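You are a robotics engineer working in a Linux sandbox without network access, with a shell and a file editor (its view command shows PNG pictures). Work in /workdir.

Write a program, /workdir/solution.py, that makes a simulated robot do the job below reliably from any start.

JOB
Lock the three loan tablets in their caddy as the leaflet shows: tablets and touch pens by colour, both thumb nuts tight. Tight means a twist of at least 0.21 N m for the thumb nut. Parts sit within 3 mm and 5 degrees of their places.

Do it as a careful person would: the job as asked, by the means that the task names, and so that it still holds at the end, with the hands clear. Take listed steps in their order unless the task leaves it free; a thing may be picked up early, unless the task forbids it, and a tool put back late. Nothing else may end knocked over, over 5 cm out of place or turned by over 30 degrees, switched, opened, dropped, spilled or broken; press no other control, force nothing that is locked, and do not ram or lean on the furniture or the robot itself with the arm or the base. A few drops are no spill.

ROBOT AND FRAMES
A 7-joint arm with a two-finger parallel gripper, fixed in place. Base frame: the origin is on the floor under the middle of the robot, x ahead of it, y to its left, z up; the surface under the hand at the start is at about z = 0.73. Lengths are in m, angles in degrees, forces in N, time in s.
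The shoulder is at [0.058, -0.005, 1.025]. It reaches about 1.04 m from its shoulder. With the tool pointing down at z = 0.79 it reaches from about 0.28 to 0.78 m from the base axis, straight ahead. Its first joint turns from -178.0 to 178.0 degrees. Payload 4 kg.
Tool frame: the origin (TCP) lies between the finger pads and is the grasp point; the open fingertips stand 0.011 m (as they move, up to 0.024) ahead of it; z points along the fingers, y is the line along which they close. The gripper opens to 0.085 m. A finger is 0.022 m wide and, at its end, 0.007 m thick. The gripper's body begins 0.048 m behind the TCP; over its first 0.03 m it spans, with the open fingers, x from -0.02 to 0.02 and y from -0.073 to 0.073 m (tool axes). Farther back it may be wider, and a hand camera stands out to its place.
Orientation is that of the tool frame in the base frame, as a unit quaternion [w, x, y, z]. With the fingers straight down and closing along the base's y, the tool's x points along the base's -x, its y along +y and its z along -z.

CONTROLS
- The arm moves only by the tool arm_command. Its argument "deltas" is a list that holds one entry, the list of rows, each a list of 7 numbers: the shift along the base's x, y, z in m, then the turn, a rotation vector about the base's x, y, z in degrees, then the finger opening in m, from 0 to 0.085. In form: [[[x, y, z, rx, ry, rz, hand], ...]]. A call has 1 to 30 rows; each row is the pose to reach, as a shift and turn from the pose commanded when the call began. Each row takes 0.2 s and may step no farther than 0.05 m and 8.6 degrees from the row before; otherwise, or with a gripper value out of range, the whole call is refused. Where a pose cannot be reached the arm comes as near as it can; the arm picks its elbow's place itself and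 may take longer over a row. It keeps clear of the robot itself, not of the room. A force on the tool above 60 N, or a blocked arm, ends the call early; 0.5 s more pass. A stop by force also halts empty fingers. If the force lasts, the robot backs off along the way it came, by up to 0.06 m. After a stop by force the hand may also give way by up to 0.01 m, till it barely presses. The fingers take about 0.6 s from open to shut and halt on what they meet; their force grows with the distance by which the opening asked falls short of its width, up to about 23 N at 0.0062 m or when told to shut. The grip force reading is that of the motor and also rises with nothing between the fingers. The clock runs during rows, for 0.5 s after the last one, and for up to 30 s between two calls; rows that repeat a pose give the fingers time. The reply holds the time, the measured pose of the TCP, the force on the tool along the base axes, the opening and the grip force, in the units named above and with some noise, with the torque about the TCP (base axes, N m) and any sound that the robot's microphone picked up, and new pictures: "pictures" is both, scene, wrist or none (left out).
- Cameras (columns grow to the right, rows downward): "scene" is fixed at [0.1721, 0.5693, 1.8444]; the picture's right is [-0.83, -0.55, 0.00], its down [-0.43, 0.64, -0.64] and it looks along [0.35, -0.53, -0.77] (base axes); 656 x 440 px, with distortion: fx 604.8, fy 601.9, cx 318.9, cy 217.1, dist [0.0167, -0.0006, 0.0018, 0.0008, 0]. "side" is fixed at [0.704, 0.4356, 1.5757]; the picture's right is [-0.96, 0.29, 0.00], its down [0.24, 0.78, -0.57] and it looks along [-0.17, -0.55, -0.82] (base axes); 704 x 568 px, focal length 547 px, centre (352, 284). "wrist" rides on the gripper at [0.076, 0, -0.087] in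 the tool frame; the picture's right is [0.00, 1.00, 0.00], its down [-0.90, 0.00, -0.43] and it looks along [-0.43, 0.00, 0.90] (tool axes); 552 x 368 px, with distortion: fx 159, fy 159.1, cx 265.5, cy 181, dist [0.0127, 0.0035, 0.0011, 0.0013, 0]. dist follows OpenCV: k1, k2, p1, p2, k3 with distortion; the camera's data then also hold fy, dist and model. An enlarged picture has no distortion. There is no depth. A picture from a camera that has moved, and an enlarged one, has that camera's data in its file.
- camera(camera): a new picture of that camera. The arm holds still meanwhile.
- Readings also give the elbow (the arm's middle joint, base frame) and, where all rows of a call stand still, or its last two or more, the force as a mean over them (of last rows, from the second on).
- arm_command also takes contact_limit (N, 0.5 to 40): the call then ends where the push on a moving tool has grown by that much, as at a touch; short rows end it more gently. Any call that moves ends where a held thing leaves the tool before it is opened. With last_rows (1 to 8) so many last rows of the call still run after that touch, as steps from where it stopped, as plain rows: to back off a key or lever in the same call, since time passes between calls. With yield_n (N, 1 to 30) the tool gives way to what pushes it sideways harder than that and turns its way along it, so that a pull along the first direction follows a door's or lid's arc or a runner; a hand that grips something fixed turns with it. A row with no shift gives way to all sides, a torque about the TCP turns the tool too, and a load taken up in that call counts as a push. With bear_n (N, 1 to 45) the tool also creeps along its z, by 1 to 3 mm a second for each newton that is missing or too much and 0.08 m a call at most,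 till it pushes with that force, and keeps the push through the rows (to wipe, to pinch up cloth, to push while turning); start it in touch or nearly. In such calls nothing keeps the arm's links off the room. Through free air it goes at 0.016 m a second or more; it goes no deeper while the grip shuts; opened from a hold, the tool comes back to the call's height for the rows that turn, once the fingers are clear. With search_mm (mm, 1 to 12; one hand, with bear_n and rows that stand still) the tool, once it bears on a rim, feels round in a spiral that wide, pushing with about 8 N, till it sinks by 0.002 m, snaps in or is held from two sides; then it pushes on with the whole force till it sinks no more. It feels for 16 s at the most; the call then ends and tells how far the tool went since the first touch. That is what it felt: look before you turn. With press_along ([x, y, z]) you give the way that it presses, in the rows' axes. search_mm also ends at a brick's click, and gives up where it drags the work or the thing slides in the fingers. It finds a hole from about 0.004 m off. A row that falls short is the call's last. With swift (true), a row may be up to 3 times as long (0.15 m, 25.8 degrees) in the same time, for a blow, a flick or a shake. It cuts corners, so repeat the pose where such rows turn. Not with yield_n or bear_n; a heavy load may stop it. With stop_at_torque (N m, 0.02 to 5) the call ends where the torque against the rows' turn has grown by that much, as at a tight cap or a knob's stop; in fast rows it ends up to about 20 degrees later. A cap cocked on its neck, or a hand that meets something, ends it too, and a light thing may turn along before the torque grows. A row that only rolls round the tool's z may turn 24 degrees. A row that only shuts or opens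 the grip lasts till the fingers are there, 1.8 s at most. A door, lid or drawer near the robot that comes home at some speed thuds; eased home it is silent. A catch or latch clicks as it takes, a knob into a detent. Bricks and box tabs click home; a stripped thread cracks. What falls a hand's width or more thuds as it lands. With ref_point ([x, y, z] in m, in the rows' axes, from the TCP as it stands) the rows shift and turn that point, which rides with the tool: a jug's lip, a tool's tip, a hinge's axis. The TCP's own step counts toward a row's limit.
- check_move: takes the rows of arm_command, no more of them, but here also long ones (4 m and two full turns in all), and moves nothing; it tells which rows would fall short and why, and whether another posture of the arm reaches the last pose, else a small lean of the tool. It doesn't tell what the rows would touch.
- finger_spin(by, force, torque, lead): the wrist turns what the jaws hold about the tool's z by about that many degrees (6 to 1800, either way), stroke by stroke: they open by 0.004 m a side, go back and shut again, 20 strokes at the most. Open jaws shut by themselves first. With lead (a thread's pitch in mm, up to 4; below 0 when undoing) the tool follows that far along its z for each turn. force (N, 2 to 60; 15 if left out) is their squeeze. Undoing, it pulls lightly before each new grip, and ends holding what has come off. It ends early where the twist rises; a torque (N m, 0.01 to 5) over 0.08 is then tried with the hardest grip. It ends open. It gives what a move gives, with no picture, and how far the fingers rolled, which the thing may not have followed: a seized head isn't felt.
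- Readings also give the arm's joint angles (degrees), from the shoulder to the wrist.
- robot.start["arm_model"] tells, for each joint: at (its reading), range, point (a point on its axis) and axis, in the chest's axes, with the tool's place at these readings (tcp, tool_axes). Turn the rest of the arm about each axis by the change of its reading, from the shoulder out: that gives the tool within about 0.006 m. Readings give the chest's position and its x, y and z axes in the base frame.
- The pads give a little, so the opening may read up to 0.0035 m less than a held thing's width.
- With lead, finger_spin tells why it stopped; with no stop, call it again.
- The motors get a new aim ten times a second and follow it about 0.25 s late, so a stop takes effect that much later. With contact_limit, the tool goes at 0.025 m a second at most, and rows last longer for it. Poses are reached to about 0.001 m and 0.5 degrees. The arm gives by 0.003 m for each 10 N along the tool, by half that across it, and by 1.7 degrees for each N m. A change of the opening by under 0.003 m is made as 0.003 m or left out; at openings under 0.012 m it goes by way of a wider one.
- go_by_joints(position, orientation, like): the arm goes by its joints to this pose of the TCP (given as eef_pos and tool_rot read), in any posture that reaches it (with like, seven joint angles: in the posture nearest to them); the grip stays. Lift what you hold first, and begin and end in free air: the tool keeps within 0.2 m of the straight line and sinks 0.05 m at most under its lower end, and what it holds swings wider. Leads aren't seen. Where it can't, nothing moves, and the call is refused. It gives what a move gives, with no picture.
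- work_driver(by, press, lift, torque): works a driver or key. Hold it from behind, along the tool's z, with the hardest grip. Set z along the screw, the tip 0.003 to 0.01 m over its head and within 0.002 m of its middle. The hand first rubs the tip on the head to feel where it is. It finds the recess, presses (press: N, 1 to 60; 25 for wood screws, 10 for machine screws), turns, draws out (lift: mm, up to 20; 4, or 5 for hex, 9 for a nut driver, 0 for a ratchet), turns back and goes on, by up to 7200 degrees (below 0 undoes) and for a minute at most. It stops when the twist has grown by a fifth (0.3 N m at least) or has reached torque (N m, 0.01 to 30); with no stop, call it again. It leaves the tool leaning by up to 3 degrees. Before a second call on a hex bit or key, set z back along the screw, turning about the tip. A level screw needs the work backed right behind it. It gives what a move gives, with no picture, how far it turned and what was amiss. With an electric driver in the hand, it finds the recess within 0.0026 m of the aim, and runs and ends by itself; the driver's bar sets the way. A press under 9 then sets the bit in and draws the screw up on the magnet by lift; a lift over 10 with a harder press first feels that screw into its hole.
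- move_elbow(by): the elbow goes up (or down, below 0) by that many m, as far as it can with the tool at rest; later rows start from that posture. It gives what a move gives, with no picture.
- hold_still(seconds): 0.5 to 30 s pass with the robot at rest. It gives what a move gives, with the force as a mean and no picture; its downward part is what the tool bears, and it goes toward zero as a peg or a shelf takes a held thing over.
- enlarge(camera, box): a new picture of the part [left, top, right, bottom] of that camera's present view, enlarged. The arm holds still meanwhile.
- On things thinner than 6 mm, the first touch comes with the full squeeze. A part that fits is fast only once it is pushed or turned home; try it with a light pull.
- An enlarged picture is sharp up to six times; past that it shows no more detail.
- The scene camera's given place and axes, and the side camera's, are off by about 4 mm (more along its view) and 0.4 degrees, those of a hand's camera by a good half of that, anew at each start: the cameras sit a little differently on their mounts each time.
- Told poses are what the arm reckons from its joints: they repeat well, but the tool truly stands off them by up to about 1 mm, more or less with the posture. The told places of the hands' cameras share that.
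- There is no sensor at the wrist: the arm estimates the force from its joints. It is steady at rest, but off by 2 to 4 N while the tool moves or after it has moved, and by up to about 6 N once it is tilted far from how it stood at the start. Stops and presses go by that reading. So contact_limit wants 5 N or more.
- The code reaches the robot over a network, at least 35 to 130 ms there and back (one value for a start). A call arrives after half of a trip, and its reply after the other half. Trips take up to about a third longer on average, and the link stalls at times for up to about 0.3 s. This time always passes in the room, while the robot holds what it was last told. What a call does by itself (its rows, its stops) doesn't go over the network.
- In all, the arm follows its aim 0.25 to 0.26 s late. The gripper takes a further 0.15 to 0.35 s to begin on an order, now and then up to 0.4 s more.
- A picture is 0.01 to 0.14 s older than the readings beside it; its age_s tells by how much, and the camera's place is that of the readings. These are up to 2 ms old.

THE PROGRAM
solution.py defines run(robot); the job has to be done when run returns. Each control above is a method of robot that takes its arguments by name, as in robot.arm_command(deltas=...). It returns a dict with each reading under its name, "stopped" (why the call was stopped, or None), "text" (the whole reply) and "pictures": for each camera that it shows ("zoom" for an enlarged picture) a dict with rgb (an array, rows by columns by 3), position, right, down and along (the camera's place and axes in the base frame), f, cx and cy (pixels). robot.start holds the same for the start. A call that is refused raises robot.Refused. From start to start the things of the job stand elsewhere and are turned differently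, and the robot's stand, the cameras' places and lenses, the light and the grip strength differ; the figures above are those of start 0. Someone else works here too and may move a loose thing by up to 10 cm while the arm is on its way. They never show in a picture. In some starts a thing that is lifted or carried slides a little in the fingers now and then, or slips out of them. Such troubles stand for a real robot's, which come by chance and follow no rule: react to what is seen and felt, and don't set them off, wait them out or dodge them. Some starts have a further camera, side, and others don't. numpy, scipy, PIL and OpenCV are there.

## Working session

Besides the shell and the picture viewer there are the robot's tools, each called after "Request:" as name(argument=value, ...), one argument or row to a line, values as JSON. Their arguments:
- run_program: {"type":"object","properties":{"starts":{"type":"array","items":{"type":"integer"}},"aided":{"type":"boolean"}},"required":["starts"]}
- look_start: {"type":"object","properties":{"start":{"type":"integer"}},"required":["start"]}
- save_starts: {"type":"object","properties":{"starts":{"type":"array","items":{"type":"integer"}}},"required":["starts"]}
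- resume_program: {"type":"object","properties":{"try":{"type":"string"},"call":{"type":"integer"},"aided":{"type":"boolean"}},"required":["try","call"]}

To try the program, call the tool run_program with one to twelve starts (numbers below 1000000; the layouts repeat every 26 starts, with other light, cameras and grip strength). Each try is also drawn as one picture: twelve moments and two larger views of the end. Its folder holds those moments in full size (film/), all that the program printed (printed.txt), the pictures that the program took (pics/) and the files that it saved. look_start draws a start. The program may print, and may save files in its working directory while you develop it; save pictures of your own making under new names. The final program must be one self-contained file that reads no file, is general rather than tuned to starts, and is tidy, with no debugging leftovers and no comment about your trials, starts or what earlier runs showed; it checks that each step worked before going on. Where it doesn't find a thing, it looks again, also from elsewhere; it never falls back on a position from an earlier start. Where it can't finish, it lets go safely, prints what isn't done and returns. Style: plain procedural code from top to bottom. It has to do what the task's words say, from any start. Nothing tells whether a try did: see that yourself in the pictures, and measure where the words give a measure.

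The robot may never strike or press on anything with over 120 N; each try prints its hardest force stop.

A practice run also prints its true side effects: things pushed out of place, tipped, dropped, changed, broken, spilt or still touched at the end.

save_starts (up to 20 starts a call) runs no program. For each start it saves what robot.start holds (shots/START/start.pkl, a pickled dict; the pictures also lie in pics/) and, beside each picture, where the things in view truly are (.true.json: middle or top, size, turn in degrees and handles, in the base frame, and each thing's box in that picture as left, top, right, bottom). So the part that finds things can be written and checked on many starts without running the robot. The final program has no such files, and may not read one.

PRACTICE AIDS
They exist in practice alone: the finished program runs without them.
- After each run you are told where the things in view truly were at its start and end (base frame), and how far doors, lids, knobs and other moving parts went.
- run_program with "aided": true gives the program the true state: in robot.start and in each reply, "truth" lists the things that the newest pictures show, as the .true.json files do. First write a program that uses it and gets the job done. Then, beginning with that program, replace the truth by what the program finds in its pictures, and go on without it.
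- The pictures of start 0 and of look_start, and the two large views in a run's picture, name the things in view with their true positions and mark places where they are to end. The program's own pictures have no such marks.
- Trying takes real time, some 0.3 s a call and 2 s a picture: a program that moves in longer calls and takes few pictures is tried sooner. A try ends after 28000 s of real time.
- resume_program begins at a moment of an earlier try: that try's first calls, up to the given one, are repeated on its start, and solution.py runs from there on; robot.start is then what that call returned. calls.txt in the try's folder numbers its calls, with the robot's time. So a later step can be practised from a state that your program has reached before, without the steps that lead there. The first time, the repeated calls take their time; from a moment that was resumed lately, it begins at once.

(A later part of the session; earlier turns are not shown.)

```bash
cd /workdir && cat src/g_tumbled.py; cat dev.py; cat xfall.py xtab.py; cat build.sh res.sh cs.sh
```

```text
# ------------------------------------------------------ parts that have fallen or lie out of reach

def table_top():
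    return pose(), [-2, -2, 0], [2, 2, world.table]


def scoop_of(turn, tilt, depth, offset, lean):
    """A grip on the top edge of a fallen divider: the jaws come aslant, the lower pad under the edge.

    As they shut and rise, the divider swings up on its bottom edge until it lies between the pads."""
    slant, deepest = np.radians(lean), depth + PAD * abs(np.sin(np.radians(tilt)))
    opening = max(DIVIDER.opening, (0.006 + deepest * np.sin(slant)) / np.cos(slant))
    edge, tool = pose(offset, 0, DIVIDER.size[2]), pose(z=-depth) @ tool_down(turn, tilt) @ pose(z=-FINGERTIP)
    taking = edge @ pose(0, DIVIDER.size[1] / 2, roll=lean) @ pose(0, 0.0012 - opening / 2) @ tool
    return Record(opening=round(opening, 3), lean=lean, deepest=deepest, taking=taking, hold=pose(yaw=turn) @ edge @ tool, seat=None)


def scoop_path(frame, grip, share):
    """The tool on its way in (share from -1 to 0) and on its way up (0 to 1)."""
    if share < 0:
        return shifted(frame @ grip.taking, -share * (grip.deepest + 0.006) * (frame @ pose(roll=grip.lean))[:3, 2])
    swing = apply(pose(roll=share * grip.lean), (0, 0, 0.075)) - (0, 0, 0.075)
    return raised(shifted(frame @ grip.taking, frame[:3, :3] @ swing * [0.8, 0.8, 1]), 0.004 * share)


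def choose_scoop(part):
    """The best grip by which a fallen divider can be stood on the rack, with the grip that it gets there, or None."""
    frame, stand = part.pose, world.rack @ pose(0, RACK_DIVIDERS[0] - 0.01, RACK_TOP)
    solids, at_stand = near(surroundings(part), frame) + [table_top()], near(surroundings(part), stand)
    overhanging = [offset for offset in np.arange(-6, 7) * 0.011
                   if clearance(apply(frame, [(offset + side, 0.007, DIVIDER.size[2] - 0.002) for side in (-PAD, PAD)]), solids) > 0.001]
    next_grip = choose_grip(part, stand) if overhanging else None
    if next_grip is None:
        return None
    stand = stand @ pose(yaw=next_grip.start)

    def cost(choice):
        _, tilt, depth, offset, lean = choice
        return 0.02 * abs(tilt) + 250 * (0.013 - depth) + 25 * abs(offset) + 0.01 * lean

    slope = np.degrees(np.arcsin(frame[2, 2]))
    leans = [lean for lean in (0, 20, 40, 50, 58) if 30 < slope + lean < 110]
    best = None
    for choice in sorted(product((0, 180), range(-32, 33, 8), (0.013, 0.009), overhanging, leans), key=cost):
        if best is not None and best.rating > 4 - cost(choice):
            break
        grip = scoop_of(*choice)
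        tools = [scoop_path(frame, grip, share) for share in (0, -1, 0.5, 1)]
        if any(posture(tool) is None for tool in tools) or clearance(apply(tools[0], gripper_points(grip.opening)[::5]), solids) < 0.001:
            continue
        points = np.vstack([apply(tool, gripper_points(grip.opening)) for tool in tools])
        grip.ease = 1000 * min(clearance(points, solids), 0.004) * promise(tools[0])
        grip.rating, grip.stand, grip.next, grip.choice = grip.ease - cost(choice), stand, next_grip, choice
        if grip.ease > 1 and (best is None or grip.rating > best.rating) and ease(DIVIDER, stand, grip.hold, DRAW_OUT, at_stand) > 0.1:
            best = grip
    return best


def scoop(part, grip):
    """Picks up a fallen divider and changes to the usual grip, as if it had come from the rack's outer slot."""
    frame, world.opening = part.pose, grip.opening
    world.tried.append(frame @ grip.taking)
    travel(scoop_path(frame, grip, -1))
    move(scoop_path(frame, grip, 0), 0.002, contact_limit=8)
    set_fingers(0.0)
    stopped = glide(lambda share: scoop_path(frame, grip, share), 0.003, bound=True)
    move(raised(world.aim, 0.015), 0.003)
    if stopped or not holding(DIVIDER):
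        raise Setback("it did not come up between the fingers")
    world.held, world.hold, world.grip, world.tried = part, grip.hold, grip.next, []
    part.pose, part.fell = world.rack @ pose(0, RACK_DIVIDERS[0], RACK_FLOOR), None
    travel(carry_to(raised(grip.stand, 0.022)))
    square_up(part, grip.stand)


def choose_tipping(part, frame):
    """The best grip by which a nut is tipped a quarter turn: from hub up onto its rim, or from its rim upright."""
    wheel, axis = apply(frame, (0, 0, NUT_WHEEL)), frame[:3, 2]
    solids, hub_up = near(surroundings(part), frame), axis[2] < -0.7
    height, off_middle = (NUT.size[0] / 2, 0.0085) if hub_up else (NUT_WHEEL, -0.001)
    best = None
    for yaw, tilt, way in product(ANY_TURN if hub_up else [np.degrees(np.arctan2(axis[1], axis[0]))], (50, 58, 65), (1, -1)):
        level = inv(frame) @ pose(*wheel, yaw)
        tipped = pose(*wheel[:2], ground(wheel) + height, yaw, -90) @ inv(level)
        hold = level @ tool_down(90 + 90 * way, way * tilt) @ pose(way * off_middle, 0, 0.004 - FINGERTIP)
        rating = min(ease(NUT, end, hold, DRAW_OUT, solids) for end in (frame, tipped)) - 0.02 * (tilt - 50)
        if rating > (0.1 + 2 * hub_up if best is None else best.ease) and (not hub_up or choose_tipping(part, tipped)):
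            best = Record(ease=rating, choice=(tilt, 0.02, 0, 0), start=0, seat=None, stand=tipped, taking=hold, hold=hold)
    return best


def choose_carry(part):
    """The best grip by which a round part that has fallen can be taken as it lies and laid down in the open, or None."""
    kind, frame = part.kind, part.pose
    width, _, height = kind.size
    lying, everything = frame[2, 2] > -0.7, surroundings(part)
    under = pose(width / 2, 0, height / 2, pitch=-90) if lying else pose(z=height, roll=180)      # the middle of its present underside
    places = [apply(world.rack, (x, y, 0)) for x, y in product((-0.18, -0.21, -0.24), np.arange(-0.25, 0.21, 0.05))]
    place = max(places, key=lambda place: min(clearance(raised(pose(*place), 0.01)[None, :3, 3], everything), 0.1) + 0.2 * min(radius(place), 0.5))
    stands = [pose(*place[:2], world.table, bearing(place) + turn) @ inv(under) for turn in (0, 180, 90, 270)]
    stands = [stand for stand in stands if (choose_tipping if kind is NUT else choose_grip)(part, stand)]
    if not stands:
        return None
    at_start, at_stand = near(everything, frame), near(everything, pose(*place))

    def cost(choice):
        _, tilt, offset, lean = choice
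        return 0.02 * abs(tilt) + 30 * abs(offset) + 0.05 * abs(lean)

    best = None
    for choice in sorted(product((0, 180) if lying else ANY_TURN, range(-45, 46, 15), height * np.linspace(-0.3, 0.3, 5) * lying,
                                 np.linspace(-900, 900, 5) * width), key=cost):
        if best is not None and best.rating > 4 - cost(choice):
            break
        turn, tilt, offset, lean = choice
        hold = under @ pose(yaw=turn) @ grip_poses(kind, tilt, height - 0.0007 - 0.007 * abs(np.sin(np.radians(lean))), offset, lean)[0]
        start = ease(kind, frame, hold, DRAW_OUT, at_start)
        for stand in stands if start > 0.1 else []:
            least = min(start, ease(kind, stand, hold, DRAW_OUT, at_stand))
            if least > 0.1 and (best is None or least - cost(choice) > best.rating):
                best = Record(rating=least - cost(choice), ease=least, choice=(tilt, 0.02, 0, 0), start=0, seat=None, stand=stand, taking=hold, hold=hold)
    return best


def layer(part, inset, spacing, level):
    """Points all over the most level section of a part, short of its rim; level 0 is its middle and 1 its upper face."""
    size, up = np.array(part.kind.size), np.arange(3) == abs(part.pose[2, :3]).argmax()
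    halves = np.maximum(size / 2 - inset, 0) * ~up
    grid = np.array(list(product(*[np.linspace(-half, half, int(2 * half / spacing + 1.99)) for half in halves])))
    return apply(part.pose, grid + (0, 0, size[2] / 2) + level * up * np.sign(part.pose[2, :3]) * size / 2)


def slide_of(part, along, across, turn):
    """The motion of the room, as a function from 0 to 1, that slides a part along and across itself and turns it."""
    axis = part.pose[:3, np.argmax(part.kind.size)]
    level = pose(*middle_of(part.kind, part.pose), np.degrees(np.arctan2(axis[1], axis[0])))
    return lambda share: level @ pose(share * along, share * across, yaw=share * turn) @ inv(level)


def pushes(part, way):
    """Spots, turns and tilts at which the shut fingers stand behind a part and meet it with a steep face."""
    course = abs(way @ part.pose[:3, :3]) / norm(way) + 1e-6
    extents = np.array(part.kind.size) / 2 / course
    stances = [(side, tilt, 0.010) for tilt, side in product((0, 10, -10, 20, -20), (90, -90))]
    stances += [(180 * (tilt > 0), tilt, 0.005) for tilt in (10, -10, 20, -20, 30)]
    return [(middle_of(part.kind, part.pose) - way / norm(way) * (extents.min() + gap) + [0, 0, 0.0027],
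             np.degrees(np.arctan2(way[1], way[0])) + side, tilt) for side, tilt, gap in stances if course[extents.argmin()] > 0.9]


def choose_press(part, slide, solids):
    """The pose from which the shut fingers go down to slide a part, or None.

    For a straight way they get behind it.  Else they press on it, far back, lest its front edge catch on a slot."""
    middle = middle_of(part.kind, part.pose)
    way = apply(slide(1), middle) - middle
    spots = [spot for spot in layer(part, 0.007, 0.015, 1)
             if all(ground(apply(slide(share), spot)) == ground(middle) for share in (0, 1))]

    def cost(choice):
        spot, yaw, tilt = choice
        ahead, aside = (spot - middle) @ way, np.cross(spot - middle, way)[2]
        return (2 * ahead + abs(aside)) / (norm(way) + 0.001) + 0.0005 * abs(tilt) + 0.00003 * abs(yaw - bearing(middle))

    presses = sorted(product(spots, bearing(middle) + np.arange(-150, 151, 30), (0, 10, -10, 20, -20, 30, 40, 50)), key=cost)
    for spot, yaw, tilt in (pushes(part, way) if abs(heading(slide(1))) < 1 else []) + presses:
        tool = pose(*spot) @ tool_down(yaw, tilt) @ pose(PAD * np.sign(tilt), 0, -FINGERTIP)
        tools = [slide(share) @ tool for share in (0, 0.5, 1)]
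        if all(posture(frame) is not None and clearance(apply(frame, gripper_points(0.0)), solids) > 0.0025 for frame in tools):
            return tool
    return None


def plan_grip(part):
    """A grip that takes a part to its seat, or else one that leaves it where it can be taken there; or None."""
    grip = choose_grip(part, part.pose)
    if grip is not None or part.pose[2, 2] > 0.7 and part.kind is not DIVIDER or upright(part.pose):
        return grip
    if part.kind in (DIVIDER, NUT):
        grip = choose_scoop(part) if part.kind is DIVIDER else choose_tipping(part, part.pose)
    return choose_carry(part) if grip is None and part.kind.turns is ANY_TURN else grip


def make_room(part):
    """Slides a part by the shortest free way to where it can be gripped."""
    start, middle = part.pose, middle_of(part.kind, part.pose)
    solids, points = near(surroundings(part), start), layer(part, 0.003, 0.005, 0)
    steps = [(0, *values, *-np.array(values)) for values in ((0.02, 0.04, 0.06, 0.08, 0.11), (0.015, 0.03, 0.045, 0.06, 0.08), (15, 30, 45, 60, 90))]
    for motion in sorted(product(*steps), key=lambda motion: abs(motion[0]) + 2.5 * abs(motion[1]) + abs(motion[2]) ** 0.5 / 30)[1:]:
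        slide = slide_of(part, *motion)
        if promise(slide(1) @ start) < 1:
            continue
        if any(ground(apply(slide(1), middle) + 0.012 * direction(angle)) != ground(middle) for angle in (0, 90, 180, 270)):
            continue
        if any(clearance(apply(slide(share), points), solids) < 0.0008 for share in (1, 0.5, 0.25, 0.75, 0.12, 0.37, 0.62, 0.87)):
            continue
        tool = choose_press(part, slide, solids)
        part.pose = slide(1) @ start
        grip = None if tool is None else plan_grip(part)
        part.pose = start
        if grip is not None and grip.ease > 2.5:
            world.opening = 0.0
            world.tried.append(slide(1) @ start)
            travel(raised(tool, 0.015))
            glide(arc(world.aim, raised(tool, -0.004)), 0.002, bound=True)
            glide(lambda share: raised(slide(share) @ tool, -0.004), 0.003, bound=True, contact_limit=25)
            part.pose = world.tool @ inv(tool) @ start
            return move(raised(world.aim, 0.03), 0.005)
    raise DeadEnd("there is no room or reach to grip it")




# ---- development logging (not part of the final program)
import pickle, time, traceback
np.set_printoptions(precision=1, suppress=True, linewidth=200)
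LOG = []
TRACK = 1
OUT = open('dev.txt', 'w')
def say(*a):
    OUT.write('%6.1f ' % getattr(world, 'clock', 0) + ' '.join(str(x) for x in a) + '\n'); OUT.flush()
def dif(a, b):
    d = inv(b) @ a; return np.r_[d[:3, 3] * 1000, np.degrees(np.arctan2(d[1, 0], d[0, 0]))]
NAMES = {'divider': 'divider', 'tablet': 'loan tablet', 'touch pen': 'touch pen', 'sleeve': 'spacer sleeve', 'lock bar': 'lock bar', 'thumb nut': 'thumb nut'}
def true_off(kind, frame):
    c = apply(frame, (0, 0, kind.size[2] / 2))
    ts = [t for t in world.truth or [] if t['name'] == NAMES[kind.name]]
    world.off = np.zeros(4)
    if not ts: return ''
    t = min(ts, key=lambda t: norm(t['centre'] - c))
    world.off = np.r_[(t['centre'] - c) @ frame[:3, :3] * 1000, t['tilt'] - np.degrees(np.arccos(min(1, frame[2, 2])))]
    return 'TRUE %s tilt %s' % ((t['centre'] - c) @ frame[:3, :3] * 1000, t['tilt'])
class Spy:
    def __init__(self, robot): self.robot, self.start, self.Refused, self.n = robot, robot.start, robot.Refused, 0
    def __getattr__(self, name):
        def call(**kw):
            r = getattr(self.robot, name)(**kw); self.n += 1
            if 'clock' in r: world.clock = r['clock']; world.reply = r
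            if r.get('truth') and name in ('enlarge', 'camera'): world.truth = r['truth']
            if 'heard' in r.get('text', ''): say('   SOUND #%d' % self.n, [l for l in r['text'].split('\n') if 'heard' in l])
            if TRACK and r.get('truth') and getattr(world, 'held', None) is not None and not world.held.seated and name == 'arm_command':
                c = r
                world.truth = c['truth']; note(r)
                text = true_off(world.held.kind, world.tool @ inv(world.hold)); now = world.off
                if TRACK > 1 or norm(now - getattr(world, 'was', 0 * now)) > 1.9:
                    say('      SLID #%d' % self.n, world.held.kind.name, [f.name for f in traceback.extract_stack() if f.name not in ('outer', 'call', 'send', 'glide')][-3:], 'z %.0f' % (1000 * world.tool[2, 3]), text, r['ft_force'], r['finger_gap'])
                    world.was = now
            if getattr(world, 'held', None) is None: world.was = np.zeros(4)
            if name == 'enlarge': world.pic = r['pictures']['zoom']
            if r.get('stopped') or 'search_mm' in kw:
                say('   #%d' % self.n, name, [l for l in r['text'].split('\n') if not l.startswith(('clock', 'eef', 'tool_rot', 'ft_', 'finger_', 'joint', 'elbow', 'chest', 'truth'))][:4])
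            return r
        return call
def spy(name, after=None, before=None):
    inner = globals()[name]
    def outer(*a, **k):
        if before: before(*a, **k)
        t = time.process_time()
        r = inner(*a, **k)
        world.took = time.process_time() - t
        if after: after(r, *a, **k)
        return r
    globals()[name] = outer
def _view(v, box):
    v.n = len(LOG); v.rgb = world.pic['rgb']
    stack = [f.name for f in traceback.extract_stack() if f.name not in ('outer', '_view', 'take_view', 'base_view', 'run', '<genexpr>', '<module>')]
    LOG.append(dict(tag='/'.join(stack[-2:]), rgb=world.pic['rgb'], lens=v.lens, tool=v.tool, eye=world.eye.copy(), gap=world.gap, truth=world.truth, call=world.robot.n, fits=[],
                    base=None if world.base is None else world.base.copy(), rack=world.rack, table=world.table, hold=world.hold, held=None if world.held is None else [p is world.held for p in world.parts].index(True),
                    parts=[(p.pose, p.seated) for p in world.parts]))
spy('enlarged_view', _view)
def _fit(r, view, outline, frame, spread, solids=(), reach=0):
    LOG[view.n]['fits'].append((r.share, outline.astype(np.float32), r.pose, None if r.edges is None else (r.edges.pixels.astype(np.float32), misfit(r.edges, r.pose).astype(np.float32))))
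    LOG[view.n]['fits'] = sorted(LOG[view.n]['fits'], key=lambda f: -f[0])[:4]
spy('fit', _fit)
spy('fit_base', lambda r, view, base, *a: say('   v%d base' % view.n, dif(r.pose, base), '%.2f' % r.share) if len(a) == 1 else None)
def _part(r, view, part, frame, solids, *a):
    kind = part.kind
    if solids: say('   v%d' % view.n, kind.name, dif(r.pose, frame), '%.2f' % r.share, true_off(kind, r.pose))
spy('fit_part', _part)
def _cal(r):
    e = inv(CAMERA_MOUNT) @ world.eye; f = norm(e[:3, 2])
    say('calibrated', e[:3, 3] * 1000, np.round(Rotation.from_matrix(e[:3, :3] / [1, 1, f]).as_rotvec(degrees=True), 2).tolist(), 'f %.2f%% table %.1f' % (100 * f - 100, 1000 * (world.table - TABLE)), 'cpu %.1f' % world.took)
spy('calibrate', _cal)
spy('find_base', lambda r: say('base', world.base[:3, 3] * 1000, round(heading(world.base), 1), 'cpu %.1f' % world.took))
spy('find_rack', lambda r: say('rack', world.rack[:3, 3] * 1000, round(heading(world.rack), 1), 'cpu %.1f' % world.took))
spy('spot_rack', lambda r, view: say('   v%d spot rack' % view.n, r is not None))
spy('spot_base', lambda r, view: say('   v%d spot base %.2f' % (view.n, r.share)))
spy('spot_loose', lambda r, view, part: say('   v%d spot' % view.n, part.kind.name, [(round(float(f.share), 2), (f.pose[:2, 3] * 1000).astype(int).tolist()) for f in r[:4]]))
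spy('scoop', before=lambda part, g: say('  SCOOP', g.choice, g.opening, g.next.choice, g.next.start, 'ease %.1f' % g.ease))
spy('grasp', before=lambda part, g: say('  grip', g.choice, g.start, g.seat, 'ease %.1f' % g.ease))
def _press(r, part, slide, solids):
    world.pressed = (None if r is None else ((inv(world.rack) @ r)[:3, 3] * 1000, round(heading(r) - heading(world.rack)), np.round(57.3 * r[2, 0])), 'to', apply(inv(world.rack) @ slide(1), middle_of(part.kind, part.pose)) * 1000, round(heading(slide(1))))
spy('choose_press', _press)
spy('make_room', lambda r, part: say('  PRESS', *world.pressed, 'SLID TO', apply(inv(world.rack), middle_of(part.kind, part.pose)) * 1000, 'cpu %.1f' % world.took))
spy('fit_stray', lambda r, part, views, frame, *a: say('   v%d stray' % views[0].n, part.kind.name, apply(inv(world.rack), middle_of(part.kind, r.pose)) * 1000, 'axis', (inv(world.rack) @ r.pose)[:3, 2] * 57.3, '%.2f %.2f' % (r.share, r.support), true_off(part.kind, r.pose)) if a else None)
spy('spot_stray', lambda r, part, views: say('   v%d spot stray' % views[0].n, [((apply(inv(world.rack), middle_of(part.kind, f.pose)) * 1000).astype(int).tolist(), round(float(f.support), 2)) for f in r[:3]], 'cpu %.1f' % world.took))
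spy('install', before=lambda part: say('INSTALL', part.kind.name, part.colour, part.seat[:2, 3] * 1000, 'call', world.robot.n))
spy('grasp', lambda r, part, g: say('  taken gap', world.gap, 'hold', (world.hold - world.grip.hold)[:3, 3] * 1000, 'F', world.reply['finger_force'], 'call', world.robot.n))
spy('lower', lambda r, frame, step: say('   lowered, left %.1f' % (1000 * r), (inv(frame) @ world.tool @ inv(world.hold))[:2, 3] * 1000, 'F', world.reply['ft_force'], 'call', world.robot.n))
def _base(r, *a):
    if world.held is not None: say('   held', true_off(world.held.kind, world.tool @ inv(world.hold)), 'q', world.joints)
spy('track_base', _base)
spy('slot_in', lambda r, kind, seat: say('  slot_in', r, 'left %.1f' % (1000 * height_over(seat))))
spy('wiggle_down', lambda r, start, depth, *a: say('   wiggled, left %.1f' % (1000 * (world.tool[2, 3] - carry_to(start)[2, 3] + depth)), r, world.reply['ft_force']))
spy('square_up', lambda r, part, stand: say('  SQUARED', (world.hold - world.grip.hold)[:3, 3] * 1000, true_off(part.kind, world.tool @ inv(world.hold))))
spy('pads_slip', lambda r, seat, *a: say('  SLIP', r))
def nut_truth(seat):
    T = world.reply.get('truth')
    if not T: return ''
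    n = [t for t in T if t['name'] == 'thumb nut' and norm(t['centre'] - seat[:3, 3]) < 0.03]; b = [t for t in T if t['name'] == 'caddy base']
    return 'nut %s base %s' % ([(t['yaw'], t['centre'][2]) for t in n], [(t['centre'][:2], t['yaw']) for t in b])
spy('stroke_of', lambda r, part: say('  stroke', r))
_turn_round = turn_round
def turn_round(seat, *a, **k):
    try: return _turn_round(seat, *a, **k)
    except Setback:
        say('   TURN FAILED', (inv(seat) @ world.tool @ inv(world.hold))[:3, 3] * 1000, world.reply['ft_force'], world.reply['ft_torque'], world.gap, world.joints, world.reply['text'][-200:].replace('\\n', ' ')); raise
spy('turn_round', lambda r, seat, angle, height, **k: say('   turned to %.0f h %.1f' % (angle_round(seat, angle), 1000 * height), 'FIRED' if r else '-', round(float(k.get('stop_at_torque', 0)), 2), world.reply['ft_force'], world.gap, nut_truth(seat), 'q', np.round(world.joints).astype(int).tolist()) if world.opening == 0 else say('   back to %.0f' % angle_round(seat, angle), (inv(seat) @ world.tool @ inv(world.hold))[:3, 3] * 1000, world.reply['ft_force'], nut_truth(seat), 'q', np.round(world.joints).astype(int).tolist(), world.reply['elbow']))
def stroke_end(): return getattr(world, 'ends', (0, 999))[1]
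spy('stroke_of', lambda r, part: setattr(world, 'ends', r))
_move = move
def move(target, *a, **k):
    try: return _move(target, *a, **k)
    except Setback as e:
        say('   MOVE FAILED', e, 'off', (world.tool - target)[:3, 3] * 1000, turn_between(target, world.tool), 'q', world.joints, 'wanted', posture(target), 'F', world.reply['ft_force'], 'at', target[:3, 3] * 1000); raise
def _letgo():
    world.last = world.held
    world.truth = world.reply.get('truth')
    if world.held.seated: say('   before release', true_off(world.held.kind, world.base @ world.held.seat))
def _letgone(r):
    world.truth = world.reply.get('truth')
    if world.last.seated: say('   after release', true_off(world.last.kind, world.base @ world.last.seat))
spy('let_go', _letgone, _letgo)
spy('put_back', before=lambda part: say('  PUT BACK'))
_print = print
def print(*a): say('PRINT', *a); _print(*a)
_run = run
def run(robot):
    world.truth = robot.start.get('truth')
    try: _run(Spy(robot))
    except Exception: print(traceback.format_exc()[-900:])
    say('END'); pickle.dump(LOG, open('log.pkl', 'wb'))


# ---- practice only: opens the fingers during a carry
PLAN = {'divider': (0.5, 2.5, 7), 'tablet': (0, 0, 0), 'touch pen': (0.6, 2.5, 16), 'sleeve': (0.5, 2.5, 16), 'lock bar': (0.8, 2.5, 16), 'thumb nut': (0.6, 2.5, 16)}
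FALL = Record(when=None, done=set(), rng=None)
def _arm(r, part, g):
    if FALL.rng is None: FALL.rng = np.random.default_rng(int(np.sum(world.robot.start['pictures']['wrist']['rgb'][::7, ::7].astype(int))))
    chance, a, b = PLAN[part.kind.name]
    FALL.when = None
    if id(part) not in FALL.done and not part.seated and FALL.rng.random() < chance: FALL.when = world.clock + FALL.rng.uniform(a, b); FALL.t0 = world.clock
    FALL.done.add(id(part))
spy('grasp', _arm)
_send = send
def send(poses, bound=False, **options):
    part = world.held
    if part is None or part.seated or FALL.when is None or world.clock + 0.2 * len(poses) < FALL.when or options: return _send(poses, bound, **options)
    k = max(0, int((FALL.when - world.clock) / 0.2)); FALL.when = None
    poses = list(poses)[:k + 4]
    rows = [[*(f - world.aim)[:3, 3], *turn_between(world.aim, f), part.kind.size[1] + 0.004 if i >= min(k, len(poses) - 2) else 0.0] for i, f in enumerate(poses)]
    note(world.robot.arm_command(deltas=[np.array(rows).tolist()])); world.aim = world.tool
    _send([world.aim] * 5)
    _print('FALL', name_of(part), 'idx', [p is part for p in world.parts].index(True), 'call', world.robot.n, 't %.1f' % (world.clock - FALL.t0))
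    say('FALL', name_of(part), 'call', world.robot.n, apply(inv(world.rack), world.tool[:3, 3]) * 1000)
    return 'the held thing left the tool'

PLAN = {'divider': (0, 2.5, 7), 'tablet': (0.6, 3, 11), 'touch pen': (0, 2.5, 16), 'sleeve': (0, 2.5, 16), 'lock bar': (0, 2.5, 16), 'thumb nut': (0, 2.5, 16)}
def _run(robot):
    begin(robot)
    prepare()
    try:
        for part in parts_of(DIVIDER) + parts_of(TABLET):
            install(part)
    except Setback as e: print('STOP', e)
_mk = make_room
def make_room(part):
    if part.kind is TABLET: raise DeadEnd('no grip')
    return _mk(part)
#!/bin/sh
# build.sh [extra files]: joins src/*.py (and dev files) into solution.py
cd /workdir && cat src/[a-z]_*.py "$@" > solution.py && python3 -m py_compile solution.py && wc -l solution.py
#!/bin/sh
# res.sh "folder:call:index ..." [file]: builds a program that installs one part from any of these resumed moments
echo "RESUMES = '$1'.split()" > /workdir/x_resume.py
sh /workdir/build.sh dev.py rs.py x_resume.py ${2:-x.py}
#!/bin/sh
# cs.sh RUN START FROM_T TO_T : compact story of a run
awk -v a=${3:-0} -v b=${4:-99999} '$1>=a && $1<=b' runs/0$1_start$2/dev.txt | grep -v "   v[0-9]* base\|spot \(sleeve\|thumb\|lock\)\|SLID #\|back to\|turned to\|wiggled\|held TRUE\|before release\|MOVE FAILED" | grep -v "v[0-9]* \(divider\|tablet\|touch pen\|sleeve\|lock bar\|thumb nut\) \[.*\] 0\.[0-5]" | sed 's/np.float64//g; s/0000000000[0-9]*//g; s/the commanded pose.*//; s/array//; s/  */ /g' | cut -c1-${5:-150}
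```

```bash
cd /workdir && cp -r src src_1320 && sh build.sh dev.py
```

```text
2045 solution.py
```

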